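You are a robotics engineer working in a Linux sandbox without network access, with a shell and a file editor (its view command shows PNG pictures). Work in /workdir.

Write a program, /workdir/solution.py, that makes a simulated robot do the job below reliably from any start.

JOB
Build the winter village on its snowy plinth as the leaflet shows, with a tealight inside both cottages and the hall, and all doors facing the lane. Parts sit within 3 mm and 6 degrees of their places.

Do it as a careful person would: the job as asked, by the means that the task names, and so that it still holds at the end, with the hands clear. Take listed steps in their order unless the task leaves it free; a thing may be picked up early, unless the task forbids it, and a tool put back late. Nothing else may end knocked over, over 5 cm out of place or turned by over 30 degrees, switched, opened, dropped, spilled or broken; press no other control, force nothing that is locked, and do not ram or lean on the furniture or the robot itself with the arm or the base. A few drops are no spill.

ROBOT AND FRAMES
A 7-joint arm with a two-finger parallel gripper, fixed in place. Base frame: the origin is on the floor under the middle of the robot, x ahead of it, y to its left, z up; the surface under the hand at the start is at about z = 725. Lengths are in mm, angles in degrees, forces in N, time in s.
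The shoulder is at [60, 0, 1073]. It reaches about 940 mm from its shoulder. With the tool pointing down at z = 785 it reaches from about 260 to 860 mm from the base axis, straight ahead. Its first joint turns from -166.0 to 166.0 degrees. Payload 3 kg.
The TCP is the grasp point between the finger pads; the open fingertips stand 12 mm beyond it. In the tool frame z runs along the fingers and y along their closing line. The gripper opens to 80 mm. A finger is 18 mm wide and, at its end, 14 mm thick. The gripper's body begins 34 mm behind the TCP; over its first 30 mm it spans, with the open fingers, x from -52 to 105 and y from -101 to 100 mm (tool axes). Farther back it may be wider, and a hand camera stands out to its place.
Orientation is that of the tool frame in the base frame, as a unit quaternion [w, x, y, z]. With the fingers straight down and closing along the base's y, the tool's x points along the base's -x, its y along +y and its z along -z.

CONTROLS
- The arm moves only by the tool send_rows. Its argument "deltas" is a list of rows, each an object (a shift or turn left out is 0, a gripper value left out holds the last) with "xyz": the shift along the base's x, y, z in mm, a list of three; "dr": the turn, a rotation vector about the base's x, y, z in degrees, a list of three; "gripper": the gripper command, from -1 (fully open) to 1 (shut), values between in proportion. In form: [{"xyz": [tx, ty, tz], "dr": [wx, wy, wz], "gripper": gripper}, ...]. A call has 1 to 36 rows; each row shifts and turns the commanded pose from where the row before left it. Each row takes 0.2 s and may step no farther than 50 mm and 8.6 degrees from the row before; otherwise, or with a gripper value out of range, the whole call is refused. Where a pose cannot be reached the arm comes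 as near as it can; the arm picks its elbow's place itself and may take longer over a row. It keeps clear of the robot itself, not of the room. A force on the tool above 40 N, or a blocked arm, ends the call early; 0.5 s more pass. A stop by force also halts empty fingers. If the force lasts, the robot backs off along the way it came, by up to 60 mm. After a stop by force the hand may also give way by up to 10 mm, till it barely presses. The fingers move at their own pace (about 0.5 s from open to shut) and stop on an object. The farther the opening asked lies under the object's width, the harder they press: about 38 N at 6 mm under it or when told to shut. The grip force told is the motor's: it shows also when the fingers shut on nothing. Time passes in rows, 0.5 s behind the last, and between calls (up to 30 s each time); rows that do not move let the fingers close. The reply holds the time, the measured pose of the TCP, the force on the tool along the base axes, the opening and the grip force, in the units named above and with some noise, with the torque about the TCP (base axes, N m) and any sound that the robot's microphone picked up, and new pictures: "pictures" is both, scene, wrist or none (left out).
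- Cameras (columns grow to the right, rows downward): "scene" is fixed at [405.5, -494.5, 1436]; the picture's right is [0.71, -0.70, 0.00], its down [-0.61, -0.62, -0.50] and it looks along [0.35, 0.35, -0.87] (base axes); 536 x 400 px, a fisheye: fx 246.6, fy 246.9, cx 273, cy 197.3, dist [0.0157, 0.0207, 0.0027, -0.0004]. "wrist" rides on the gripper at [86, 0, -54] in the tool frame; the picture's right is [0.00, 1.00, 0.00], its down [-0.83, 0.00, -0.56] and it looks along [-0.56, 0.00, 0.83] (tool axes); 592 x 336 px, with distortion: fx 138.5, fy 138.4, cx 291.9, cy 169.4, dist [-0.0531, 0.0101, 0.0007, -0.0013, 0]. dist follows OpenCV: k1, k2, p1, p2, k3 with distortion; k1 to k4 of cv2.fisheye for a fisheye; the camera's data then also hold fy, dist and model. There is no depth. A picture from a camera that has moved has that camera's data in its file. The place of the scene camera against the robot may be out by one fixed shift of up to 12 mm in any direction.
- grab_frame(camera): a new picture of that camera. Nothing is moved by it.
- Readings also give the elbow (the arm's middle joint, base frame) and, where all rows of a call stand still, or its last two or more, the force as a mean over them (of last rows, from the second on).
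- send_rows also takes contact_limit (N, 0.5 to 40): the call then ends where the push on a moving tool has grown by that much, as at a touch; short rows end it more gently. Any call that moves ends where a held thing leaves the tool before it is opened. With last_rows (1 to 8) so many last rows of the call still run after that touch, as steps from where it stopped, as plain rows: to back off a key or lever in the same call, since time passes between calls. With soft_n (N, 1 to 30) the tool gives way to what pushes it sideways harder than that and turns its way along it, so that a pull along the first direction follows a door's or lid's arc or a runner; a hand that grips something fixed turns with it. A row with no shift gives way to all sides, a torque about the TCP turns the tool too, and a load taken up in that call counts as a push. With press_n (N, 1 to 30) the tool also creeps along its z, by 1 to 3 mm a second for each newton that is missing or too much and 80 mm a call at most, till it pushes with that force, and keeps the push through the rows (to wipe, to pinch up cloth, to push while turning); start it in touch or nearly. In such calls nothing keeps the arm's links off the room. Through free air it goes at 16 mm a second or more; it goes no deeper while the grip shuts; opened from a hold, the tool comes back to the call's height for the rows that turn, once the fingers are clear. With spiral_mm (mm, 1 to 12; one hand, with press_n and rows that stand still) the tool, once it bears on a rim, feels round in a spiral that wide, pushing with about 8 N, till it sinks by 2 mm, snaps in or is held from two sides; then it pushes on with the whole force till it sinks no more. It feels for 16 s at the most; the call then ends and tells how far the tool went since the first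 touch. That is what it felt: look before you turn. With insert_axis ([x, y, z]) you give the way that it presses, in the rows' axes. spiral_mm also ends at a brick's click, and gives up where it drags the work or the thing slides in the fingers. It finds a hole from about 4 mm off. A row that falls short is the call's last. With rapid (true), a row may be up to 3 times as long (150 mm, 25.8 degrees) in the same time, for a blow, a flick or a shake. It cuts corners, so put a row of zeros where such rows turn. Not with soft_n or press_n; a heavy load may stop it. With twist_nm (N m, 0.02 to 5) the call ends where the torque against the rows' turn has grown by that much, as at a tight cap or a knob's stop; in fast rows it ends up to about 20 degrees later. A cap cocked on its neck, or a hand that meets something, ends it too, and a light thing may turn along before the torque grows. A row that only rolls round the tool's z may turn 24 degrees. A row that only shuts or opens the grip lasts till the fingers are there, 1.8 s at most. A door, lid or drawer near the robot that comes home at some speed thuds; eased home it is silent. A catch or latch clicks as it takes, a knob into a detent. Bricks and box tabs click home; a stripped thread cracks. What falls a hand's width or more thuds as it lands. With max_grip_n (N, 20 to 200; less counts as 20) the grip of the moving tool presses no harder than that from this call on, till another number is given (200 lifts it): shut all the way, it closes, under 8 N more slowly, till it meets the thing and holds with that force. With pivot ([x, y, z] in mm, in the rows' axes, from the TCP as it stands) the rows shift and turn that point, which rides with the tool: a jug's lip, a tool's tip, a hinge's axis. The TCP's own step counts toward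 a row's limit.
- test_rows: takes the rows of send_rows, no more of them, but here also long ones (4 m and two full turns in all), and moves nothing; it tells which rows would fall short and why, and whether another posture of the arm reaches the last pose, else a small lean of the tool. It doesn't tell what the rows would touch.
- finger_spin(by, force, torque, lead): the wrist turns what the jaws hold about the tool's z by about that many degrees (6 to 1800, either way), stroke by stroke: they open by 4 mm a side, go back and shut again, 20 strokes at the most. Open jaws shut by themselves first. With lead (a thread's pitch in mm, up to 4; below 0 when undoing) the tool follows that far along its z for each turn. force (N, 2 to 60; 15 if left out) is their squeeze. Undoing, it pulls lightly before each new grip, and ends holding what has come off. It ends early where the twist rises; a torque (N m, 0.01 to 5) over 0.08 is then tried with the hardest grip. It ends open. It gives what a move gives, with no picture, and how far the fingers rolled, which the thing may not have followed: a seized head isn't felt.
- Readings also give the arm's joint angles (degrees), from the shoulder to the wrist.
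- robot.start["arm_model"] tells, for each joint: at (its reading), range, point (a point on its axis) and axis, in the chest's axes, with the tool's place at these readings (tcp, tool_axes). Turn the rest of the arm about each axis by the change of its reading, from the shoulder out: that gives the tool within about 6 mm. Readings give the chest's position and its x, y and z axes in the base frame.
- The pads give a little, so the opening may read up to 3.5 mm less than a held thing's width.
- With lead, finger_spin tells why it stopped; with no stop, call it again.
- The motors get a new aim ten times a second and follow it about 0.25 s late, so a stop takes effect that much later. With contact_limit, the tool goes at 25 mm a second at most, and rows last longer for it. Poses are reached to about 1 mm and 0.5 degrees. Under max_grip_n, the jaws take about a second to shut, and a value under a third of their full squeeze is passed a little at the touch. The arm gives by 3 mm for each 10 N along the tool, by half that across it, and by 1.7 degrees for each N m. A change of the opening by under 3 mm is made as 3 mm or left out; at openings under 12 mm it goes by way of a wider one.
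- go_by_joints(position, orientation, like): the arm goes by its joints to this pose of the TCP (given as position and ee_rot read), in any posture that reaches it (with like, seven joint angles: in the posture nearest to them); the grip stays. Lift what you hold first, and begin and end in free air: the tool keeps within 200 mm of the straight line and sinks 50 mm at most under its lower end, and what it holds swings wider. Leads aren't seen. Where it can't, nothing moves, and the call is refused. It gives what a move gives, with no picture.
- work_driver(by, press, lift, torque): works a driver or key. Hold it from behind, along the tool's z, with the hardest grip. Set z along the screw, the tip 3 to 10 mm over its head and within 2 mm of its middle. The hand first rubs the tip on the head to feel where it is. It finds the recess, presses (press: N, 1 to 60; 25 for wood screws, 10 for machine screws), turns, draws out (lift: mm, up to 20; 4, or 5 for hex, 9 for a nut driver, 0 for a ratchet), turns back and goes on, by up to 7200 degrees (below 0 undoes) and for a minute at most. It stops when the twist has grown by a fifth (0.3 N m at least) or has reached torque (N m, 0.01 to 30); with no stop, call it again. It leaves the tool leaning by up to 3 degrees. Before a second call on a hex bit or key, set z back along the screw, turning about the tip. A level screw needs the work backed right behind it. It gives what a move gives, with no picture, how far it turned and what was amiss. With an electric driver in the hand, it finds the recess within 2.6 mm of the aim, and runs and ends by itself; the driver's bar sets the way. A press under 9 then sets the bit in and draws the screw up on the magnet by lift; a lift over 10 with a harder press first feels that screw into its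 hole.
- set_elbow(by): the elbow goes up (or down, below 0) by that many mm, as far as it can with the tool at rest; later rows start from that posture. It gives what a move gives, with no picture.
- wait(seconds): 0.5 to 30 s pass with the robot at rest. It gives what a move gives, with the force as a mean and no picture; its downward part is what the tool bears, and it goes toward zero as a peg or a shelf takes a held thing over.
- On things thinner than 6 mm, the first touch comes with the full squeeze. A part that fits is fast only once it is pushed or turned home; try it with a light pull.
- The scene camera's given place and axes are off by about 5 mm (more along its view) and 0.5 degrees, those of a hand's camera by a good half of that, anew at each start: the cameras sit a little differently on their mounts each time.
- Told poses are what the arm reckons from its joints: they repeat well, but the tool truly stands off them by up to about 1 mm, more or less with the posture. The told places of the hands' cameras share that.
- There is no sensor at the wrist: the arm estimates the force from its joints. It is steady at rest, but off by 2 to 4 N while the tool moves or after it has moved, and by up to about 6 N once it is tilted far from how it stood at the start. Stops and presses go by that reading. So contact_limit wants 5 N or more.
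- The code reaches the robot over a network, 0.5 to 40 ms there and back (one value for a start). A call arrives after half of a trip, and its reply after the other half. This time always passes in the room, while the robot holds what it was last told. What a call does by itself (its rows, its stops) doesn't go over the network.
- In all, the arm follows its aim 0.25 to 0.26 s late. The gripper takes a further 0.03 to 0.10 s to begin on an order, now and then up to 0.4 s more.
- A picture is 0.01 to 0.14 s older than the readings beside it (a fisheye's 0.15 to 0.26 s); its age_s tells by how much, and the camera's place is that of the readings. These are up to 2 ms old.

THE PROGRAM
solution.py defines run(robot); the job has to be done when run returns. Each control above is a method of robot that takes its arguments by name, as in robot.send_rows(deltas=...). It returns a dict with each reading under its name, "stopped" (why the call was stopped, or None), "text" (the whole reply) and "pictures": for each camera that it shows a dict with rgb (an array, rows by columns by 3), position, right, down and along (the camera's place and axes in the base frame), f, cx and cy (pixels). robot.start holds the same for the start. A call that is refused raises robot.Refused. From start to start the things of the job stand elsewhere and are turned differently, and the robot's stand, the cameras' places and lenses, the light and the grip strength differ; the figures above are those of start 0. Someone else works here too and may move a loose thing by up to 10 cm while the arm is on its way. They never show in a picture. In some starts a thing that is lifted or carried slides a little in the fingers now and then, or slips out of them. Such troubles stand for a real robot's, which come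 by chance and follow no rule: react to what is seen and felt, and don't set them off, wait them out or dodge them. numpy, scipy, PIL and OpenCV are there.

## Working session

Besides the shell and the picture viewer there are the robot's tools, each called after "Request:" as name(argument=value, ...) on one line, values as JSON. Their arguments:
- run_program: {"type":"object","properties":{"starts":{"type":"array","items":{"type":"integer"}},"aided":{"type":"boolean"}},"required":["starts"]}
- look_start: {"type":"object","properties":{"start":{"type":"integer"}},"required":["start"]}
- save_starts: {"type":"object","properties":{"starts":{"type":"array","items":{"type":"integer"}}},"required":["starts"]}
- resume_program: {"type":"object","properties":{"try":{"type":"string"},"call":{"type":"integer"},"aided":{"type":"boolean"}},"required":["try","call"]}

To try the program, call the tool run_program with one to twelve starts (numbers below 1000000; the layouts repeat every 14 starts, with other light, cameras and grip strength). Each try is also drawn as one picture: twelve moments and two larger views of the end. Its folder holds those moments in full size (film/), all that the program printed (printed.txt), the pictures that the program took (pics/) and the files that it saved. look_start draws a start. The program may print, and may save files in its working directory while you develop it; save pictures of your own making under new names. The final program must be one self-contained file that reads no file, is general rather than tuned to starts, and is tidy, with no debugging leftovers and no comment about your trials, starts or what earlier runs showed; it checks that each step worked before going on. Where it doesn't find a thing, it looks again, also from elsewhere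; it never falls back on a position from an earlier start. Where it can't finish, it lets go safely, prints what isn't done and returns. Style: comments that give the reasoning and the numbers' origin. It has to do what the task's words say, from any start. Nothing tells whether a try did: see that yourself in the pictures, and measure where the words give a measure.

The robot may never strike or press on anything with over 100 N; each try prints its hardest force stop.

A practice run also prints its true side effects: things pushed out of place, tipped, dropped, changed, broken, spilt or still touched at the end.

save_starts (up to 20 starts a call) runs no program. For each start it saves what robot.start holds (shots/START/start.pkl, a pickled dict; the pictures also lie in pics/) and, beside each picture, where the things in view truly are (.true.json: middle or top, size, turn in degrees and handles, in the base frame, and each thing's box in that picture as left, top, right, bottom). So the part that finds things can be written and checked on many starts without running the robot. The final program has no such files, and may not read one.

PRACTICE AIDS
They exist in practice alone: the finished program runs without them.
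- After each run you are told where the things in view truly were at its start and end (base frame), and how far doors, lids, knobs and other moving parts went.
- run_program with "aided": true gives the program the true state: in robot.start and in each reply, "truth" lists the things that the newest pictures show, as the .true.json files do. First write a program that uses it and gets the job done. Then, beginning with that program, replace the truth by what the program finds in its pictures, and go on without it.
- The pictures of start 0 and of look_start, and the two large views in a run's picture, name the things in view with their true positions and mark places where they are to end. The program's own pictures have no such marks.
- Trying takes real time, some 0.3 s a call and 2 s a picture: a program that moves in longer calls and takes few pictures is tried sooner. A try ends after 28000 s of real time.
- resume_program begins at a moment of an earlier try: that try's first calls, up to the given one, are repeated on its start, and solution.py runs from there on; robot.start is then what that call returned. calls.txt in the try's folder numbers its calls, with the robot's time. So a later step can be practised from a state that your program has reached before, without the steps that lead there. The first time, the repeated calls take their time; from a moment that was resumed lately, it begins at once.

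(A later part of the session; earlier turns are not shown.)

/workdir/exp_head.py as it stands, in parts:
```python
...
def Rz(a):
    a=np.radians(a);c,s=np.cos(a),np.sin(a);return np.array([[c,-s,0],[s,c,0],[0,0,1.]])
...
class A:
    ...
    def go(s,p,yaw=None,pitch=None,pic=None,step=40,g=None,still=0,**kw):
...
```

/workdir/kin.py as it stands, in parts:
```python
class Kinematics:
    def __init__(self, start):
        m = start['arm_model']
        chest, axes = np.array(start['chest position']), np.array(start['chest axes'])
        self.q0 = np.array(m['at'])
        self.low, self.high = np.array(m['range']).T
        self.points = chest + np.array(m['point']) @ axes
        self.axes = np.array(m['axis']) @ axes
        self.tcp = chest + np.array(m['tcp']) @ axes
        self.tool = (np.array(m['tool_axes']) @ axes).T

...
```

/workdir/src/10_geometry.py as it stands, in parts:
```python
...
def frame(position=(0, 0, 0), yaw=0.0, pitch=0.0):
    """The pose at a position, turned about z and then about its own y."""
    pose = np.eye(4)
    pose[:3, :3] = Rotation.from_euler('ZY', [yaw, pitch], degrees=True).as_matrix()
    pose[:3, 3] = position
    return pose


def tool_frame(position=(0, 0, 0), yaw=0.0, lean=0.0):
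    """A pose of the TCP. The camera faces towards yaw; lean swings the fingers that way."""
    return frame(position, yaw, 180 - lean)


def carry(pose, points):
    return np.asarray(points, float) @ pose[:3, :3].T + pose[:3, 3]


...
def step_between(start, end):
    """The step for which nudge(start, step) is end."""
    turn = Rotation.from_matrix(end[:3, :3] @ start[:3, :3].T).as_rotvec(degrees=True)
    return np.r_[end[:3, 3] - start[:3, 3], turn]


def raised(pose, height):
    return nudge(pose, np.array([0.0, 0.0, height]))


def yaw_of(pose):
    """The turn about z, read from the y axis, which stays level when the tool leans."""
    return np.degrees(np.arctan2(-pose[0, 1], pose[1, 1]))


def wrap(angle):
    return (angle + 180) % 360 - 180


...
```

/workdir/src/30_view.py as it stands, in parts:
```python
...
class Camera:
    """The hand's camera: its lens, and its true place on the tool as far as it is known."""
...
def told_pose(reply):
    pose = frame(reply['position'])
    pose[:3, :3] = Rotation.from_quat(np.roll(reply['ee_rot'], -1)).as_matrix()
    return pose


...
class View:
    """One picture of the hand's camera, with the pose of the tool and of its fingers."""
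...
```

Request:
run_program(starts=[0,1], aided=true)

```text
start 0: the program ran to its end; ended at 42 s after 20 calls; force stops 0; side effects: none; picture: runs/010_start0/film.png
truly, at the start (base frame, mm): snowy plinth middle [424.0, 363.0, 736.0], turned -46.0 degrees; battery tealight middle [512.0, 522.0, 743.0], turned 78.0 degrees; red cottage middle [731.0, 60.0, 756.0], turned -147.0 degrees; short snowy roof middle [864.0, 290.0, 754.0], turned -41.0 degrees; battery tealight middle [438.0, 546.0, 743.0], turned 130.0 degrees; cream church hall middle [171.0, 390.0, 756.0], turned 136.0 degrees; long snowy roof middle [219.0, 645.0, 755.0], turned -60.0 degrees; battery tealight middle [758.0, 297.0, 743.0], turned 134.0 degrees; blue cottage middle [327.0, 681.0, 756.0], turned 59.0 degrees; short snowy roof middle [608.0, 21.0, 754.0], turned 131.0 degrees; cream church tower middle [-12.0, 661.0, 769.0], turned -57.0 degrees; brown belfry middle [181.0, 533.0, 744.0], turned 1.0 degrees; teal spire middle [43.0, 601.0, 756.0], turned -3.0 degrees; green wooden fir middle [641.0, 175.0, 762.0], turned 132.0 degrees; green wooden fir middle [701.0, -56.0, 762.0], turned 30.0 degrees; green wooden fir middle [873.0, 72.0, 762.0], turned -102.0 degrees
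truly, at the end (base frame, mm): snowy plinth middle [424.0, 363.0, 736.0], turned -46.0 degrees; battery tealight middle [512.0, 522.0, 743.0], turned 78.0 degrees; red cottage middle [731.0, 60.0, 756.0], turned -147.0 degrees; short snowy roof middle [864.0, 290.0, 754.0], turned -41.0 degrees; battery tealight middle [438.0, 546.0, 743.0], turned 130.0 degrees; cream church hall middle [171.0, 390.0, 756.0], turned 136.0 degrees; long snowy roof middle [219.0, 645.0, 755.0], turned -60.0 degrees; battery tealight middle [758.0, 297.0, 743.0], turned 134.0 degrees; blue cottage middle [327.0, 681.0, 756.0], turned 59.0 degrees; short snowy roof middle [608.0, 21.0, 754.0], turned 131.0 degrees; cream church tower middle [-12.0, 661.0, 769.0], turned -57.0 degrees; brown belfry middle [181.0, 533.0, 744.0], turned 1.0 degrees; teal spire middle [43.0, 601.0, 756.0], turned -3.0 degrees; green wooden fir middle [641.0, 175.0, 762.0], turned 132.0 degrees; green wooden fir middle [701.0, -56.0, 762.0], turned 30.0 degrees; green wooden fir middle [873.0, 72.0, 762.0], turned -102.0 degrees
7, 9.3]
go [ 117.5  657.5 1050. ] 85 [-0.42  1.31 -0.3 ] [-0.02 -0.29 -0.43] None [2.1, 3.4, 0.5] 80.0 [50.0, 11.8, 34.4, 122.3, -20.8, 14.7, 15.6]
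go [ 452.8  390.8 1050. ] 44.00000000000001 [ 0.33  1.11 -0.1 ] [-0.02  0.01 -0.15] None [2.4, 3.0, -1.1] 80.0 [27.7, -7.2, 18.1, 143.8, 5.8, 9.1, -3.1]
go [ 511.2  447.3 1081. ] 44.00000000000001 [-4.85 -3.26 -3.67] [-3.35  3.53 -0.08] None [1.4, 5.4, -2.7] 80.0 [-47.9, -64.6, 89.1, 131.3, 163.4, 39.8, -102.9]
SHORT t: 40.9
position: [506.4, 444.0, 1077.3]
ee_rot: [0.597, -0.286, 0.71, 0.241]
wrist_force: [1.4, 5.4, -2.7]
wrist_torque: [-0.16, -0.15, -0.44]
finger_gap: 80.0
finger_force: 0.1
joint angles: [-47.9, -64.6, 89.1, 131.3, 163.4, 39.8, -102.9]
elbow: [-69.8, 266.9, 1209.9]
out of reach, approached as far as the arm can: row 7 (row 7: the arm would meet the robot's body; short by 9.0 mm and 5.0 degrees)
joints allow a turn about the tool's z of: [230.0, 0.0]
chest position: [-0.0, -0.1, 1073.1]
chest axes: [[1.0, 0.0, 0.0], [0.0, 1.0, 0.0], [0.0, 0.0, 1.0]]
go [ 556.4  490.8 1036. ] 44.00000000000001 [-49.46 -46.32  41.4 ] [-6.82  7.13 -0.08] None [1.5, 4.8, -2.1] 80.0 [-48.1, -64.6, 89.2, 131.1, 163.3, 39.7, -102.8]
SHORT t: 41.6
position: [506.9, 444.5, 1077.4]
ee_rot: [0.597, -0.286, 0.71, 0.241]
wrist_force: [1.5, 4.8, -2.1]
wrist_torque: [-0.3, -0.09, -0.34]
finger_gap: 80.0
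finger_force: 0.2
joint angles: [-48.1, -64.6, 89.2, 131.1, 163.3, 39.7, -102.8]
elbow: [-68.9, 266.9, 1210.1]
out of reach, approached as far as the arm can: row 1 (row 1: joint 5 at its end (1 is at the shoulder); short by 39.0 mm and 7.0 degrees)
joints allow a turn about the tool's z of: [220.0, 0.0]
chest position: [-0.0, -0.1, 1073.1]
chest axes: [[1.0, 0.0, 0.0], [0.0, 1.0, 0.0], [0.0, 0.0, 1.0]]
go [ 452.8  390.8 1050. ] 44.00000000000001 [54.13 53.71 27.5 ] [ 32.   -33.23  -0.23] None [1.4, 4.7, -2.1] 80.0 [-48.1, -64.6, 89.2, 131.1, 163.3, 39.7, -102.8]
SHORT t: 42.3
position: [506.9, 444.5, 1077.5]
ee_rot: [0.597, -0.285, 0.71, 0.24]
wrist_force: [1.4, 4.7, -2.1]
wrist_torque: [-0.27, -0.07, -0.33]
finger_gap: 80.0
finger_force: 0.2
joint angles: [-48.1, -64.6, 89.2, 131.1, 163.3, 39.7, -102.8]
elbow: [-68.9, 266.9, 1210.1]
out of reach, approached as far as the arm can: row 1 (row 1: joint 5 at its end (1 is at the shoulder); short by 12.0 mm and 2.0 degrees)
joints allow a turn about the tool's z of: [220.0, 0.0]
chest position: [-0.0, -0.1, 1073.1]
chest axes: [[1.0, 0.0, 0.0], [0.0, 1.0, 0.0], [0.0, 0.0, 1.0]]

start 1: the program ran to its end; ended at 48 s after 20 calls; force stops 0; side effects: none; picture: runs/010_start1/film.png
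truly, at the start (base frame, mm): snowy plinth middle [458.0, 354.0, 736.0], turned -45.0 degrees; battery tealight middle [424.0, 603.0, 743.0], turned 20.0 degrees; red cottage middle [640.0, 95.0, 756.0], turned -89.0 degrees; short snowy roof middle [760.0, 190.0, 754.0], turned 46.0 degrees; battery tealight middle [573.0, 464.0, 743.0], turned -76.0 degrees; cream church hall middle [49.0, 570.0, 756.0], turned 5.0 degrees; long snowy roof middle [185.0, 530.0, 755.0], turned 42.0 degrees; battery tealight middle [620.0, 406.0, 743.0], turned -138.0 degrees; blue cottage middle [288.0, 654.0, 756.0], turned -26.0 degrees; short snowy roof middle [677.0, -58.0, 754.0], turned 179.0 degrees; cream church tower middle [210.0, 787.0, 769.0], turned -53.0 degrees; brown belfry middle [444.0, 676.0, 744.0], turned -115.0 degrees; teal spire middle [414.0, 773.0, 756.0], turned -116.0 degrees; green wooden fir middle [402.0, 176.0, 762.0], turned 179.0 degrees; green wooden fir middle [496.0, 65.0, 762.0], turned 94.0 degrees; green wooden fir middle [585.0, -13.0, 762.0], turned -16.0 degrees
truly, at the end (base frame, mm): snowy plinth middle [458.0, 354.0, 736.0], turned -45.0 degrees; battery tealight middle [424.0, 603.0, 743.0], turned 20.0 degrees; short snowy roof middle [760.0, 190.0, 754.0], turned 46.0 degrees; battery tealight middle [573.0, 464.0, 743.0], turned -76.0 degrees; cream church hall middle [49.0, 570.0, 756.0], turned 5.0 degrees; long snowy roof middle [185.0, 530.0, 755.0], turned 42.0 degrees; battery tealight middle [620.0, 406.0, 743.0], turned -138.0 degrees; blue cottage middle [288.0, 654.0, 756.0], turned -26.0 degrees; cream church tower middle [210.0, 787.0, 769.0], turned -53.0 degrees; brown belfry middle [444.0, 676.0, 744.0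], turned -115.0 degrees; teal spire middle [414.0, 773.0, 756.0], turned -116.0 degrees; green wooden fir middle [402.0, 176.0, 762.0], turned 179.0 degrees; green wooden fir middle [496.0, 65.0, 762.0], turned 94.0 degrees; green wooden fir middle [585.0, -13.0, 762.0], turned -16.0 degrees; black lamp post middle [790.0, 269.0, 763.0], turned -100.0 degrees; black lamp post middle [259.0, 735.0, 763.0], turned 167.0 degrees
0.6 1050. ] 55 [ 0.84 -1.14 -0.3 ] [-0.01  0.15  0.2 ] None [-1.1, -2.0, 0.3] 80.0 [79.0, 10.2, -23.6, 122.9, 13.0, 14.1, -9.9]
go [ 658.2  278.9 1050. ] 25 [ 0.74 -0.83 -0.4 ] [ 0.14 -0.28  0.02] None [-1.8, -1.3, 0.2] 80.0 [62.0, 11.9, -36.3, 122.6, 21.1, 14.3, -15.5]
go [ 717.5  -57.5 1050. ] -5 [ 0.51 -0.98 -0.3 ] [-0.22  0.26  0.26] None [-0.5, -0.4, -0.2] 80.0 [41.6, 14.0, -46.1, 121.7, 28.1, 16.1, -20.7]
go [ 600.6 -378.6 1050. ] -35 [ 1.06 -0.84 -0.1 ] [ 0.14  0.05 -0.03] None [0.0, -0.3, -0.4] 80.0 [19.8, 17.1, -54.5, 120.7, 37.0, 18.0, -26.4]
go [ 338.9 -598.2 1050. ] -65 [ 0.37 -1.54 -0.3 ] [ 0.14 -0.09  0.32] None [0.7, -1.0, 0.5] 80.0 [-4.1, 20.7, -61.3, 119.8, 44.9, 20.5, -31.9]
go [ 486.3  382.3 1050. ] 45.00000000000001 [ 0.32 -0.98  0.1 ] [-0.13 -0.21  0.33] None [-1.1, -0.9, -0.2] 80.0 [66.6, -4.6, -24.9, 140.6, 0.9, 9.6, -4.9]
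go [ 543.8  439.8 1081. ] 45.00000000000001 [-2.26 -5.16 -0.77] [-2.69  2.4   0.1 ] None [-0.7, -0.9, -1.7] 80.0 [138.2, -98.6, -86.3, 129.1, -163.3, 44.8, 68.8]
SHORT t: 45.2
position: [541.5, 434.6, 1080.2]
ee_rot: [0.603, -0.292, 0.7, 0.249]
wrist_force: [-0.7, -0.9, -1.7]
wrist_torque: [0.08, -0.15, 0.02]
finger_gap: 80.0
finger_force: 0.0
joint angles: [138.2, -98.6, -86.3, 129.1, -163.3, 44.8, 68.8]
elbow: [348.0, -147.0, 1031.0]
out of reach, approached as far as the arm can: row 7 (row 7: joint 2, 5 at its end (1 is at the shoulder); short by 4.0 mm and 3.0 degrees)
joints allow a turn about the tool's z of: [50.0, -280.0]
chest position: [0.2, -0.1, 1073.0]
chest axes: [[1.0, 0.0, 0.0], [0.0, 1.0, 0.0], [0.0, 0.0, 1.0]]
go [ 588.1  484.1 1036. ] 45.00000000000001 [-44.41 -48.31  44.  ] [-5.98  5.95  0.2 ] None [-0.6, -0.4, -1.3] 80.0 [138.5, -98.7, -86.3, 128.7, -163.4, 44.5, 68.9]
SHORT t: 46.0
position: [543.7, 435.8, 1080.0]
ee_rot: [0.603, -0.291, 0.699, 0.251]
wrist_force: [-0.6, -0.4, -1.3]
wrist_torque: [-0.12, -0.1, 0.09]
finger_gap: 80.0
finger_force: 0.1
joint angles: [138.5, -98.7, -86.3, 128.7, -163.4, 44.5, 68.9]
elbow: [349.2, -146.0, 1029.9]
out of reach, approached as far as the arm can: row 1 (row 1: joint 2, 5 at its end (1 is at the shoulder); short by 25.0 mm and 5.0 degrees)
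joints allow a turn about the tool's z of: [50.0, -290.0]
chest position: [0.2, -0.1, 1073.0]
chest axes: [[1.0, 0.0, 0.0], [0.0, 1.0, 0.0], [0.0, 0.0, 1.0]]
go [ 486.3  382.3 1050. ] 45.00000000000001 [-0.38  0.42 -0.7 ] [0.14 0.17 0.21] None [-0.5, -0.3, -0.4] 80.0 [132.8, -71.4, -78.6, 132.9, -93.6, 60.9, 49.0]
```

```bash
cd /workdir; cp exp_head.py solution.py; sed -i "s/^        print('go'.*$//" solution.py; cat >> solution.py <<'E'
def run(robot):
    a=A(robot)
    S=np.array([60,0,0.])
    def pol(az,r,z): return S+Rz(az)@[r,0,z]
    p0=np.array(robot.start['position']); az0=np.degrees(np.arctan2(p0[1],p0[0]-60)); print('az0',az0,p0)
    a.go(p0+[0,0,30])
    for az in np.linspace(az0,85,4)[1:]: a.go(pol(az,480,1040),(az-az0)/(85-az0+1e-9)*5,0)
    for az in [85,55,25,-5,-35,-65]: a.go(pol(az,450,1040),az-80,0,pic='wrist')
    for az in [-45,-17,11,39,67,95]: a.go(pol(az,680,1040),az+90,0,pic='wrist')
    pl=[t for r in a.log for t in r['truth'] if t['name']=='snowy plinth'][0]
    c=np.array(pl['centre']); n=Rz(pl['yaw'])@[0,1,0]
    if n@(c-S)<0: n=-n
    yaw=np.degrees(np.arctan2(n[1],n[0]))
    q=c+n*40; a.go([q[0],q[1],1040],yaw+160,0)
    q=c+n*90; a.go([q[0],q[1],940],yaw+180,-25,pic='wrist')
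    q=c+n*140; a.go([q[0],q[1],900],yaw+180,-25,pic='wrist')
    print(a.last['joint angles'])
    pickle.dump((robot.start,a.log),open('log.pkl','wb'))
E
```

```text
(no output)
```

Request:
run_program(starts=[0,1,2,3,4,5,6], aided=true)

```text
start 0: the program crashed; ended at 29 s after 16 calls; force stops 0; side effects: none; picture: runs/011_start0/film.png
truly, at the start (base frame, mm): snowy plinth middle [424.0, 363.0, 736.0], turned -46.0 degrees; battery tealight middle [512.0, 522.0, 743.0], turned 78.0 degrees; red cottage middle [731.0, 60.0, 756.0], turned -147.0 degrees; short snowy roof middle [864.0, 290.0, 754.0], turned -41.0 degrees; battery tealight middle [438.0, 546.0, 743.0], turned 130.0 degrees; cream church hall middle [171.0, 390.0, 756.0], turned 136.0 degrees; long snowy roof middle [219.0, 645.0, 755.0], turned -60.0 degrees; battery tealight middle [758.0, 297.0, 743.0], turned 134.0 degrees; blue cottage middle [327.0, 681.0, 756.0], turned 59.0 degrees; short snowy roof middle [608.0, 21.0, 754.0], turned 131.0 degrees; cream church tower middle [-12.0, 661.0, 769.0], turned -57.0 degrees; brown belfry middle [181.0, 533.0, 744.0], turned 1.0 degrees; teal spire middle [43.0, 601.0, 756.0], turned -3.0 degrees; green wooden fir middle [641.0, 175.0, 762.0], turned 132.0 degrees; green wooden fir middle [701.0, -56.0, 762.0], turned 30.0 degrees; green wooden fir middle [873.0, 72.0, 762.0], turned -102.0 degrees
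truly, at the end (base frame, mm): snowy plinth middle [424.0, 363.0, 736.0], turned -46.0 degrees; battery tealight middle [512.0, 522.0, 743.0], turned 78.0 degrees; red cottage middle [731.0, 60.0, 756.0], turned -147.0 degrees; short snowy roof middle [864.0, 290.0, 754.0], turned -41.0 degrees; battery tealight middle [438.0, 546.0, 743.0], turned 130.0 degrees; cream church hall middle [171.0, 390.0, 756.0], turned 136.0 degrees; long snowy roof middle [219.0, 645.0, 755.0], turned -60.0 degrees; battery tealight middle [758.0, 297.0, 743.0], turned 134.0 degrees; blue cottage middle [327.0, 681.0, 756.0], turned 59.0 degrees; short snowy roof middle [608.0, 21.0, 754.0], turned 131.0 degrees; cream church tower middle [-12.0, 661.0, 769.0], turned -57.0 degrees; brown belfry middle [181.0, 533.0, 744.0], turned 1.0 degrees; green wooden fir middle [641.0, 175.0, 762.0], turned 132.0 degrees; green wooden fir middle [701.0, -56.0, 762.0], turned 30.0 degrees; green wooden fir middle [873.0, 72.0, 762.0], turned -102.0 degrees; black lamp post middle [730.0, 340.0, 763.0], turned 32.0 degrees
az0 78.93842490255501 [ 163.3  528.4 1012.7]
SHORT t: 28.6
position: [595.7, 412.6, 1039.9]
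ee_rot: [-0.002, 0.898, -0.441, 0.001]
wrist_force: [-0.7, 0.9, 2.0]
wrist_torque: [-0.17, -0.06, 0.08]
finger_gap: 80.0
finger_force: 0.0
joint angles: [163.4, -65.2, -90.7, 85.9, -65.4, 90.9, -58.3]
elbow: [359.2, -3.0, 1204.0]
out of reach, approached as far as the arm can: row 9 (row 9: joint 1 at its end (1 is at the shoulder); short by 17.0 mm and 1.0 degrees)
joints allow a turn about the tool's z of: [170.0, -150.0]
chest position: [-0.0, -0.1, 1073.1]
chest axes: [[1.0, 0.0001, 0.0], [-0.0001, 1.0, 0.0], [0.0, 0.0, 1.0]]
SHORT t: 29.4
position: [593.0, 414.2, 1040.2]
ee_rot: [-0.002, 0.897, -0.441, 0.001]
wrist_force: [0.5, 1.9, 0.2]
wrist_torque: [-0.26, 0.0, 0.12]
finger_gap: 80.0
finger_force: 0.2
joint angles: [163.5, -66.4, -89.5, 86.1, -66.6, 91.8, -57.6]
elbow: [361.0, -3.0, 1200.1]
out of reach, approached as far as the arm can: row 1 (row 1: joint 1 at its end (1 is at the shoulder); short by 35.0 mm and 4.0 degrees)
joints allow a turn about the tool's z of: [170.0, -150.0]
chest position: [-0.1, -0.2, 1073.1]
chest axes: [[1.0, 0.0, 0.0001], [0.0, 1.0, 0.0001], [-0.0001, -0.0001, 1.0]]
Traceback (most recent call last):
  File "solution.py", line 52, in run
    for az in [-45,-17,11,39,67,95]: a.go(pol(az,680,1040),az+90,0,pic='wrist')
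                                     ~~~~^^^^^^^^^^^^^^^^^^^^^^^^^^^^^^^^^^^^^^
  File "solution.py", line 31, in go
    r=s.r.send_rows(deltas=rows[:36],**k); rows=rows[36:]
Refused: row 1 steps farther than a row can; nothing moved

start 1: the program ran to its end; ended at 46 s after 19 calls; force stops 0; side effects: none; picture: runs/011_start1/film.png
truly, at the start (base frame, mm): snowy plinth middle [458.0, 354.0, 736.0], turned -45.0 degrees; battery tealight middle [424.0, 603.0, 743.0], turned 20.0 degrees; red cottage middle [640.0, 95.0, 756.0], turned -89.0 degrees; short snowy roof middle [760.0, 190.0, 754.0], turned 46.0 degrees; battery tealight middle [573.0, 464.0, 743.0], turned -76.0 degrees; cream church hall middle [49.0, 570.0, 756.0], turned 5.0 degrees; long snowy roof middle [185.0, 530.0, 755.0], turned 42.0 degrees; battery tealight middle [620.0, 406.0, 743.0], turned -138.0 degrees; blue cottage middle [288.0, 654.0, 756.0], turned -26.0 degrees; short snowy roof middle [677.0, -58.0, 754.0], turned 179.0 degrees; cream church tower middle [210.0, 787.0, 769.0], turned -53.0 degrees; brown belfry middle [444.0, 676.0, 744.0], turned -115.0 degrees; teal spire middle [414.0, 773.0, 756.0], turned -116.0 degrees; green wooden fir middle [402.0, 176.0, 762.0], turned 179.0 degrees; green wooden fir middle [496.0, 65.0, 762.0], turned 94.0 degrees; green wooden fir middle [585.0, -13.0, 762.0], turned -16.0 degrees
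truly, at the end (base frame, mm): snowy plinth middle [458.0, 354.0, 736.0], turned -45.0 degrees; battery tealight middle [424.0, 603.0, 743.0], turned 20.0 degrees; red cottage middle [640.0, 95.0, 756.0], turned -89.0 degrees; short snowy roof middle [760.0, 190.0, 754.0], turned 46.0 degrees; battery tealight middle [573.0, 464.0, 743.0], turned -76.0 degrees; cream church hall middle [49.0, 570.0, 756.0], turned 5.0 degrees; long snowy roof middle [185.0, 530.0, 755.0], turned 42.0 degrees; battery tealight middle [620.0, 406.0, 743.0], turned -138.0 degrees; blue cottage middle [288.0, 654.0, 756.0], turned -26.0 degrees; short snowy roof middle [677.0, -58.0, 754.0], turned 179.0 degrees; cream church tower middle [210.0, 787.0, 769.0], turned -53.0 degrees; brown belfry middle [444.0, 676.0, 744.0], turned -115.0 degrees; teal spire middle [414.0, 773.0, 756.0], turned -116.0 degrees; green wooden fir middle [402.0, 176.0, 762.0], turned 179.0 degrees; green wooden fir middle [585.0, -13.0, 762.0], turned -16.0 degrees; black lamp post middle [790.0, 269.0, 763.0], turned -100.0 degrees
az0 16.379792200614858 [ 473.7  121.6 1049.8]
[23.8, 28.6, 16.9, 116.8, -22.9, 11.8, -166.5]

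start 2: the program ran to its end; ended at 47 s after 19 calls; force stops 0; side effects: none; picture: runs/011_start2/film.png
truly, at the start (base frame, mm): snowy plinth middle [392.0, -93.0, 736.0], turned 97.0 degrees; battery tealight middle [662.0, 42.0, 743.0], turned -67.0 degrees; red cottage middle [372.0, -421.0, 756.0], turned 96.0 degrees; short snowy roof middle [588.0, -627.0, 754.0], turned 124.0 degrees; battery tealight middle [618.0, -71.0, 743.0], turned 142.0 degrees; cream church hall middle [383.0, 416.0, 756.0], turned 144.0 degrees; long snowy roof middle [413.0, 281.0, 755.0], turned -26.0 degrees; battery tealight middle [661.0, -231.0, 743.0], turned 43.0 degrees; blue cottage middle [584.0, 152.0, 756.0], turned -20.0 degrees; short snowy roof middle [670.0, -442.0, 754.0], turned 91.0 degrees; cream church tower middle [576.0, 374.0, 769.0], turned -59.0 degrees; brown belfry middle [296.0, 219.0, 744.0], turned 158.0 degrees; teal spire middle [531.0, 265.0, 756.0], turned 60.0 degrees; green wooden fir middle [544.0, -393.0, 762.0], turned -76.0 degrees; green wooden fir middle [454.0, -512.0, 762.0], turned -179.0 degrees; green wooden fir middle [564.0, -169.0, 762.0], turned 60.0 degrees
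truly, at the end (base frame, mm): snowy plinth middle [392.0, -93.0, 736.0], turned 97.0 degrees; battery tealight middle [662.0, 42.0, 743.0], turned -67.0 degrees; red cottage middle [372.0, -421.0, 756.0], turned 96.0 degrees; short snowy roof middle [588.0, -627.0, 754.0], turned 124.0 degrees; battery tealight middle [618.0, -71.0, 743.0], turned 142.0 degrees; cream church hall middle [383.0, 416.0, 756.0], turned 144.0 degrees; long snowy roof middle [413.0, 281.0, 755.0], turned -26.0 degrees; battery tealight middle [661.0, -231.0, 743.0], turned 43.0 degrees; blue cottage middle [584.0, 152.0, 756.0], turned -20.0 degrees; short snowy roof middle [670.0, -442.0, 754.0], turned 91.0 degrees; cream church tower middle [576.0, 374.0, 769.0], turned -59.0 degrees; brown belfry middle [296.0, 219.0, 744.0], turned 158.0 degrees; teal spire middle [531.0, 265.0, 756.0], turned 60.0 degrees; green wooden fir middle [544.0, -393.0, 762.0], turned -76.0 degrees; green wooden fir middle [454.0, -512.0, 762.0], turned -179.0 degrees; green wooden fir middle [564.0, -169.0, 762.0], turned 60.0 degrees
az0 -21.816292795268005 [ 458.2 -159.4  985.5]
[96.8, -11.2, -113.9, 154.9, -23.3, -2.1, -183.2]

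start 3: the program ran to its end; ended at 47 s after 19 calls; force stops 0; side effects: none; picture: runs/011_start3/film.png
truly, at the start (base frame, mm): snowy plinth middle [391.0, -161.0, 736.0], turned 87.0 degrees; battery tealight middle [629.0, -43.0, 743.0], turned 17.0 degrees; red cottage middle [643.0, -633.0, 756.0], turned -21.0 degrees; short snowy roof middle [337.0, -564.0, 754.0], turned -26.0 degrees; battery tealight middle [583.0, -124.0, 743.0], turned 174.0 degrees; cream church hall middle [312.0, 224.0, 756.0], turned 31.0 degrees; long snowy roof middle [478.0, 163.0, 755.0], turned -61.0 degrees; battery tealight middle [587.0, -342.0, 743.0], turned -122.0 degrees; blue cottage middle [679.0, 286.0, 756.0], turned 82.0 degrees; short snowy roof middle [414.0, -675.0, 754.0], turned 89.0 degrees; cream church tower middle [316.0, 351.0, 769.0], turned 3.0 degrees; brown belfry middle [610.0, 59.0, 744.0], turned -127.0 degrees; teal spire middle [567.0, 338.0, 756.0], turned -14.0 degrees; green wooden fir middle [641.0, -439.0, 762.0], turned -22.0 degrees; green wooden fir middle [594.0, -536.0, 762.0], turned -91.0 degrees; green wooden fir middle [718.0, -541.0, 762.0], turned 167.0 degrees
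truly, at the end (base frame, mm): snowy plinth middle [391.0, -161.0, 736.0], turned 87.0 degrees; battery tealight middle [629.0, -43.0, 743.0], turned 17.0 degrees; red cottage middle [643.0, -633.0, 756.0], turned -21.0 degrees; short snowy roof middle [337.0, -564.0, 754.0], turned -26.0 degrees; battery tealight middle [583.0, -124.0, 743.0], turned 174.0 degrees; cream church hall middle [312.0, 224.0, 756.0], turned 31.0 degrees; long snowy roof middle [478.0, 163.0, 755.0], turned -61.0 degrees; battery tealight middle [587.0, -342.0, 743.0], turned -122.0 degrees; blue cottage middle [679.0, 286.0, 756.0], turned 82.0 degrees; short snowy roof middle [414.0, -675.0, 754.0], turned 89.0 degrees; cream church tower middle [316.0, 351.0, 769.0], turned 3.0 degrees; brown belfry middle [610.0, 59.0, 744.0], turned -127.0 degrees; teal spire middle [567.0, 338.0, 756.0], turned -14.0 degrees; green wooden fir middle [641.0, -439.0, 762.0], turned -22.0 degrees; green wooden fir middle [594.0, -536.0, 762.0], turned -91.0 degrees; green wooden fir middle [718.0, -541.0, 762.0], turned 167.0 degrees
az0 -21.011584031584977 [ 459.9 -153.6  986.1]
[91.3, -16.4, -122.0, 148.4, -46.0, 1.5, -165.6]

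start 4: the program ran to its end; ended at 47 s after 19 calls; force stops 0; side effects: none; picture: runs/011_start4/film.png
truly, at the start (base frame, mm): snowy plinth middle [511.0, -100.0, 736.0], turned -90.0 degrees; battery tealight middle [688.0, -105.0, 743.0], turned 36.0 degrees; red cottage middle [528.0, -398.0, 756.0], turned -58.0 degrees; short snowy roof middle [739.0, -398.0, 754.0], turned 158.0 degrees; battery tealight middle [670.0, -31.0, 743.0], turned 10.0 degrees; cream church hall middle [353.0, 286.0, 756.0], turned -82.0 degrees; long snowy roof middle [757.0, 248.0, 755.0], turned 60.0 degrees; battery tealight middle [664.0, -261.0, 743.0], turned 118.0 degrees; blue cottage middle [675.0, 69.0, 756.0], turned -180.0 degrees; short snowy roof middle [368.0, -510.0, 754.0], turned 138.0 degrees; cream church tower middle [359.0, 1.0, 769.0], turned -119.0 degrees; brown belfry middle [530.0, 270.0, 744.0], turned 4.0 degrees; teal spire middle [485.0, 333.0, 756.0], turned 92.0 degrees; green wooden fir middle [431.0, -380.0, 762.0], turned 24.0 degrees; green wooden fir middle [639.0, -452.0, 762.0], turned 144.0 degrees; green wooden fir middle [557.0, -502.0, 762.0], turned -150.0 degrees
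truly, at the end (base frame, mm): snowy plinth middle [511.0, -100.0, 736.0], turned -90.0 degrees; battery tealight middle [688.0, -105.0, 743.0], turned 36.0 degrees; red cottage middle [528.0, -398.0, 756.0], turned -58.0 degrees; short snowy roof middle [739.0, -398.0, 754.0], turned 158.0 degrees; battery tealight middle [670.0, -31.0, 743.0], turned 10.0 degrees; cream church hall middle [353.0, 286.0, 756.0], turned -82.0 degrees; long snowy roof middle [757.0, 248.0, 755.0], turned 60.0 degrees; battery tealight middle [664.0, -261.0, 743.0], turned 118.0 degrees; blue cottage middle [675.0, 69.0, 756.0], turned -180.0 degrees; short snowy roof middle [368.0, -510.0, 754.0], turned 138.0 degrees; cream church tower middle [359.0, 1.0, 769.0], turned -119.0 degrees; brown belfry middle [530.0, 270.0, 744.0], turned 4.0 degrees; teal spire middle [485.0, 333.0, 756.0], turned 92.0 degrees; green wooden fir middle [431.0, -380.0, 762.0], turned 24.0 degrees; green wooden fir middle [639.0, -452.0, 762.0], turned 144.0 degrees; green wooden fir middle [557.0, -502.0, 762.0], turned -150.0 degrees
az0 24.666408771864003 [ 488.1  196.6 1065.7]
[110.5, -33.5, -125.5, 127.1, -66.1, 17.9, -143.9]

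start 5: the program ran to its end; ended at 42 s after 19 calls; force stops 0; side effects: none; picture: runs/011_start5/film.png
truly, at the start (base frame, mm): snowy plinth middle [503.0, 291.0, 736.0], turned -45.0 degrees; battery tealight middle [657.0, 383.0, 743.0], turned 135.0 degrees; red cottage middle [790.0, -141.0, 756.0], turned -145.0 degrees; short snowy roof middle [742.0, 65.0, 754.0], turned 102.0 degrees; battery tealight middle [781.0, 256.0, 743.0], turned -50.0 degrees; cream church hall middle [192.0, 396.0, 756.0], turned 107.0 degrees; long snowy roof middle [285.0, 503.0, 755.0], turned 76.0 degrees; battery tealight middle [727.0, 305.0, 743.0], turned 11.0 degrees; blue cottage middle [313.0, 676.0, 756.0], turned -163.0 degrees; short snowy roof middle [656.0, -89.0, 754.0], turned -90.0 degrees; cream church tower middle [223.0, 736.0, 769.0], turned 48.0 degrees; brown belfry middle [158.0, 549.0, 744.0], turned 176.0 degrees; teal spire middle [245.0, 628.0, 756.0], turned 43.0 degrees; green wooden fir middle [921.0, 182.0, 762.0], turned 52.0 degrees; green wooden fir middle [848.0, -25.0, 762.0], turned 39.0 degrees; green wooden fir middle [904.0, 43.0, 762.0], turned -58.0 degrees
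truly, at the end (base frame, mm): snowy plinth middle [503.0, 291.0, 736.0], turned -45.0 degrees; battery tealight middle [657.0, 383.0, 743.0], turned 135.0 degrees; red cottage middle [790.0, -141.0, 756.0], turned -145.0 degrees; short snowy roof middle [742.0, 65.0, 754.0], turned 102.0 degrees; battery tealight middle [781.0, 256.0, 743.0], turned -50.0 degrees; cream church hall middle [192.0, 396.0, 756.0], turned 107.0 degrees; long snowy roof middle [285.0, 503.0, 755.0], turned 76.0 degrees; battery tealight middle [727.0, 305.0, 743.0], turned 11.0 degrees; blue cottage middle [313.0, 676.0, 756.0], turned -163.0 degrees; short snowy roof middle [656.0, -89.0, 754.0], turned -90.0 degrees; cream church tower middle [223.0, 736.0, 769.0], turned 48.0 degrees; brown belfry middle [158.0, 549.0, 744.0], turned 176.0 degrees; teal spire middle [245.0, 628.0, 756.0], turned 43.0 degrees; green wooden fir middle [921.0, 182.0, 762.0], turned 52.0 degrees; green wooden fir middle [848.0, -25.0, 762.0], turned 39.0 degrees; green wooden fir middle [904.0, 43.0, 762.0], turned -58.0 degrees
az0 56.8392730224291 [ 309.6  382.  1019. ]
[28.7, 26.6, 7.3, 118.8, 5.2, 10.4, -195.5]

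start 6: the program crashed; ended at 31 s after 16 calls; force stops 0; side effects: none; picture: runs/011_start6/film.png
truly, at the start (base frame, mm): snowy plinth middle [461.0, 309.0, 736.0], turned -51.0 degrees; battery tealight middle [553.0, 446.0, 743.0], turned -27.0 degrees; red cottage middle [823.0, -33.0, 756.0], turned -77.0 degrees; short snowy roof middle [698.0, 132.0, 754.0], turned 129.0 degrees; battery tealight middle [662.0, 424.0, 743.0], turned -139.0 degrees; cream church hall middle [129.0, 471.0, 756.0], turned -155.0 degrees; long snowy roof middle [254.0, 553.0, 755.0], turned -42.0 degrees; battery tealight middle [889.0, 138.0, 743.0], turned 70.0 degrees; blue cottage middle [300.0, 694.0, 756.0], turned -82.0 degrees; short snowy roof middle [678.0, -95.0, 754.0], turned -142.0 degrees; cream church tower middle [155.0, 623.0, 769.0], turned -178.0 degrees; brown belfry middle [280.0, 798.0, 744.0], turned 50.0 degrees; teal spire middle [335.0, 591.0, 756.0], turned 155.0 degrees; green wooden fir middle [781.0, 170.0, 762.0], turned 160.0 degrees; green wooden fir middle [602.0, 57.0, 762.0], turned 74.0 degrees; green wooden fir middle [730.0, -10.0, 762.0], turned 54.0 degrees
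truly, at the end (base frame, mm): snowy plinth middle [461.0, 309.0, 736.0], turned -51.0 degrees; battery tealight middle [553.0, 446.0, 743.0], turned -27.0 degrees; red cottage middle [823.0, -33.0, 756.0], turned -77.0 degrees; battery tealight middle [662.0, 424.0, 743.0], turned -139.0 degrees; cream church hall middle [129.0, 471.0, 756.0], turned -155.0 degrees; long snowy roof middle [254.0, 553.0, 755.0], turned -42.0 degrees; blue cottage middle [300.0, 694.0, 756.0], turned -82.0 degrees; short snowy roof middle [678.0, -95.0, 754.0], turned -142.0 degrees; cream church tower middle [155.0, 623.0, 769.0], turned -178.0 degrees; brown belfry middle [280.0, 798.0, 744.0], turned 50.0 degrees; teal spire middle [335.0, 591.0, 756.0], turned 155.0 degrees; green wooden fir middle [602.0, 57.0, 762.0], turned 74.0 degrees; green wooden fir middle [730.0, -10.0, 762.0], turned 54.0 degrees; black lamp post middle [-14.0, 635.0, 763.0], turned 136.0 degrees; winter village leaflet middle [696.0, 592.0, 858.0], turned -45.0 degrees
az0 65.14262743777573 [ 270.7  454.8 1066.9]
SHORT t: 29.9
position: [596.1, 412.4, 1040.5]
ee_rot: [0.001, 0.897, -0.441, -0.002]
wrist_force: [2.7, -0.2, 0.4]
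wrist_torque: [0.07, 0.28, -0.07]
finger_gap: 80.0
finger_force: 0.0
joint angles: [163.9, -63.5, -92.4, 85.3, -63.2, 90.1, -59.0]
elbow: [356.0, 0.0, 1211.1]
out of reach, approached as far as the arm can: row 9 (row 9: joint 1 at its end (1 is at the shoulder); short by 17.0 mm and 1.0 degrees)
joints allow a turn about the tool's z of: [170.0, -150.0]
chest position: [-0.1, 0.1, 1073.0]
chest axes: [[1.0, 0.0, 0.0], [0.0, 1.0, 0.0], [0.0, 0.0, 1.0]]
SHORT t: 31.3
position: [580.8, 421.9, 1040.1]
ee_rot: [-0.003, 0.905, -0.426, 0.0]
wrist_force: [1.4, 0.8, 1.9]
wrist_torque: [-0.13, 0.22, -0.19]
finger_gap: 80.0
finger_force: 0.0
joint angles: [163.6, -62.8, -92.2, 87.7, -62.6, 88.8, -59.0]
elbow: [354.0, 0.2, 1215.2]
out of reach, approached as far as the arm can: row 1 (row 1: joint 1 at its end (1 is at the shoulder); short by 20.0 mm and 2.0 degrees)
joints allow a turn about the tool's z of: [170.0, -150.0]
chest position: [-0.1, 0.1, 1073.0]
chest axes: [[1.0, 0.0, 0.0], [0.0, 1.0, 0.0], [0.0, 0.0, 1.0]]
Traceback (most recent call last):
  File "solution.py", line 52, in run
    for az in [-45,-17,11,39,67,95]: a.go(pol(az,680,1040),az+90,0,pic='wrist')
                                     ~~~~^^^^^^^^^^^^^^^^^^^^^^^^^^^^^^^^^^^^^^
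  File "solution.py", line 31, in go
    r=s.r.send_rows(deltas=rows[:36],**k); rows=rows[36:]
Refused: row 1 steps farther than a row can; nothing moved
```

```bash
cd /workdir; cat > src/50_arm.py <<'E'


# ----------------------------------------------------------------------------------------- arm

class Kinematics:
    """The arm's model, to tell what it reaches and to choose postures with the elbow up."""

    def __init__(self, start):
        model = start['arm_model']
        chest, axes = np.array(start['chest position']), np.array(start['chest axes'])
        self.zero = np.array(model['at'])
        self.low, self.high = np.array(model['range']).T
        self.points = chest + np.array(model['point']) @ axes
        self.axes = np.array(model['axis']) @ axes
        self.tool = frame(chest + np.array(model['tcp']) @ axes)
        self.tool[:3, :3] = Rotation.from_matrix((np.array(model['tool_axes']) @ axes).T).as_matrix()
        self.shoulder = self.points[0]

    def forward(self, joints):
        """The TCP's pose, and a point and the direction of each joint's axis."""
        turns = Rotation.from_rotvec(self.axes * np.radians(joints - self.zero)[:, None]).as_matrix()
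        moved, points, axes = np.eye(4), [], []
        for turn, point, axis in zip(turns, self.points, self.axes):
            points.append(carry(moved, point))
            axes.append(moved[:3, :3] @ axis)
            moved[:3, 3] += moved[:3, :3] @ (point - turn @ point)
            moved[:3, :3] = moved[:3, :3] @ turn
        return moved @ self.tool, np.array(points), np.array(axes)

    def azimuth(self, point):
        return np.degrees(np.arctan2(*(point[1::-1] - self.shoulder[1::-1])))

    def posture(self, pose, near=None):
        """Joint angles for a pose, well inside their ranges; None if there are none."""
        if near is None:
            azimuth, middle = self.azimuth(pose[:3, 3]), (self.low[6] + self.high[6]) / 2
            near = [azimuth, 30, 0, 115, 0, 35, middle + wrap(azimuth - yaw_of(pose) - middle)]
        joints = np.array(near, float)
        for _ in range(25):
            tool, points, axes = self.forward(joints)
            # 300 mm of shift weigh as much as a radian of turn.
            miss = step_between(tool, pose) * np.repeat([1 / 300, np.pi / 180], 3)
            rates = np.vstack([np.cross(axes, tool[:3, 3] - points).T / 300, axes.T])
            inverse = rates.T @ np.linalg.inv(rates @ rates.T + 1e-3 * np.eye(6))
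            # The spare freedom draws the third joint towards zero, where the elbow is highest.
            pull = -0.3 * np.radians(joints) * (np.arange(7) == 2)
            step = np.degrees(inverse @ (miss - rates @ pull) + pull)
            joints = np.clip(joints + step * min(1, 25 / (np.abs(step).max() + 1e-9)),
                             self.low + JOINT_RESERVE, self.high - JOINT_RESERVE)
            if np.abs(step).max() < 0.3:
                break
        # Under 40 degrees at the elbow the arm is as good as stretched.
        return joints if np.abs(miss).max() < 0.004 and joints[3] > 40 else None


class Arm:
    """Moves, grips and takes pictures. Every move starts from the pose that was last measured."""

    def __init__(self, robot):
        self.robot, self.reply = robot, robot.start
        self.kinematics, self.camera = Kinematics(robot.start), Camera(robot.start)

    @property
    def pose(self):
        return told_pose(self.reply)

    @property
    def joints(self):
        return np.array(self.reply['joint angles'])

    @property
    def gap(self):
        return self.reply['finger_gap']

    def send(self, rows, **options):
        """Runs rows until one is stopped or falls short; tells whether all of them ran."""
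        for first in range(0, len(rows), 36):
            self.reply = self.robot.send_rows(deltas=rows[first:first + 36], **options)
            if self.reply['stopped'] or 'out of reach' in self.reply['text']:
                return False
        return True

    def rows_along(self, poses, pace=35.0):
        """Rows through poses, each of at most pace mm and 7 degrees."""
        rows, last = [], self.pose
        for pose in poses:
            step = step_between(last, pose)
            count = int(max(np.linalg.norm(step[:3]) / pace, np.linalg.norm(step[3:]) / 7)) + 1
            rows += [{'xyz': list(step[:3] / count), 'dr': list(step[3:] / count)}] * count
            last = pose
        return rows

    def move(self, *poses, pace=35.0, **options):
        return self.send(self.rows_along(poses, pace), **options)

    def settle(self, pose, within=0.3):
        """Takes out what the joints' friction leaves of a move."""
        for _ in range(4):
            miss = step_between(self.pose, pose)
            if np.linalg.norm(miss[:3]) < within and np.linalg.norm(miss[3:]) < 0.3:
                break
            self.move(pose)

    def swing(self, pose, joints):
        """Goes to a pose by the joints, which also undoes the elbow's drift under rows."""
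        self.reply = self.robot.go_by_joints(
            position=list(pose[:3, 3]), like=list(joints),
            orientation=list(np.roll(Rotation.from_matrix(pose[:3, :3]).as_quat(), 1)))
        return not self.reply['stopped']

    def open(self, gap):
        self.send([{'gripper': float(np.clip(1 - 2 * gap / FULL_GAP, -1, 1))}])

    def shut(self, force):
        self.send([{'gripper': 1.0}], max_grip_n=force)

    def look(self):
        """A picture at rest: the still row outlasts the picture's age."""
        self.send([{}], pictures='wrist')
        return View(self.camera, self.reply)
E
cat > mk.py <<'E'
import sys,glob
files=sorted(glob.glob('/workdir/src/*.py'))
def source(upto='99'): return ''.join(open(f).read() for f in files if f.split('/')[-1][:2]<=upto)
if __name__=='__main__':
    s=source(sys.argv[2] if len(sys.argv)>2 else '99')
    if len(sys.argv)>1 and sys.argv[1]!='-': s+='\n\n'+open(sys.argv[1]).read()
    open('/workdir/solution.py','w').write(s)
E
cat > x_survey.py <<'E'
import pickle
JOINT_RESERVE=8; FULL_GAP=80; CAMERA_PLACE=(86,0,-54)
def hand_outline(gap): return None
np.set_printoptions(suppress=True,precision=2,linewidth=200)
def run(robot):
    a=Arm(robot); log=[]
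    def go(pose,pic=True):
        q=a.kinematics.posture(pose); a.swing(pose,q)
        if pic: a.look(); log.append(a.reply)
        e=step_between(pose,a.pose)
        if np.abs(e).max()>2 or np.abs(a.joints-q).max()>5: print(e,q,a.joints)
    def pol(az,r,z): return carry(frame([60,0,0],az),[r,0,z])
    a.move(raised(a.pose,1060-a.pose[2,3]))
    for az in [85,55,25,-5,-35,-65]: go(tool_frame(pol(az,450,1040),az-80))
    for az in [-45,-17,11,39,67,95]: go(tool_frame(pol(az,680,1040),az+90))
    pl=[t for r in log for t in r['truth'] if t['name']=='snowy plinth'][0]
    c=np.array(pl['centre']); n=frame(yaw=pl['yaw'])[:3,1]
    if n@(c-[60,0,0])<0: n=-n
    yaw=np.degrees(np.arctan2(n[1],n[0]))
    q=c+n*60; go(tool_frame([q[0],q[1],1040],yaw+180),False)
    q=c+n*130; a.move(tool_frame([q[0],q[1],910],yaw+180,-20)); a.look(); log.append(a.reply)
    pickle.dump((robot.start,log),open('log.pkl','wb'))
E
python mk.py x_survey.py
```

```text
(no output)
```

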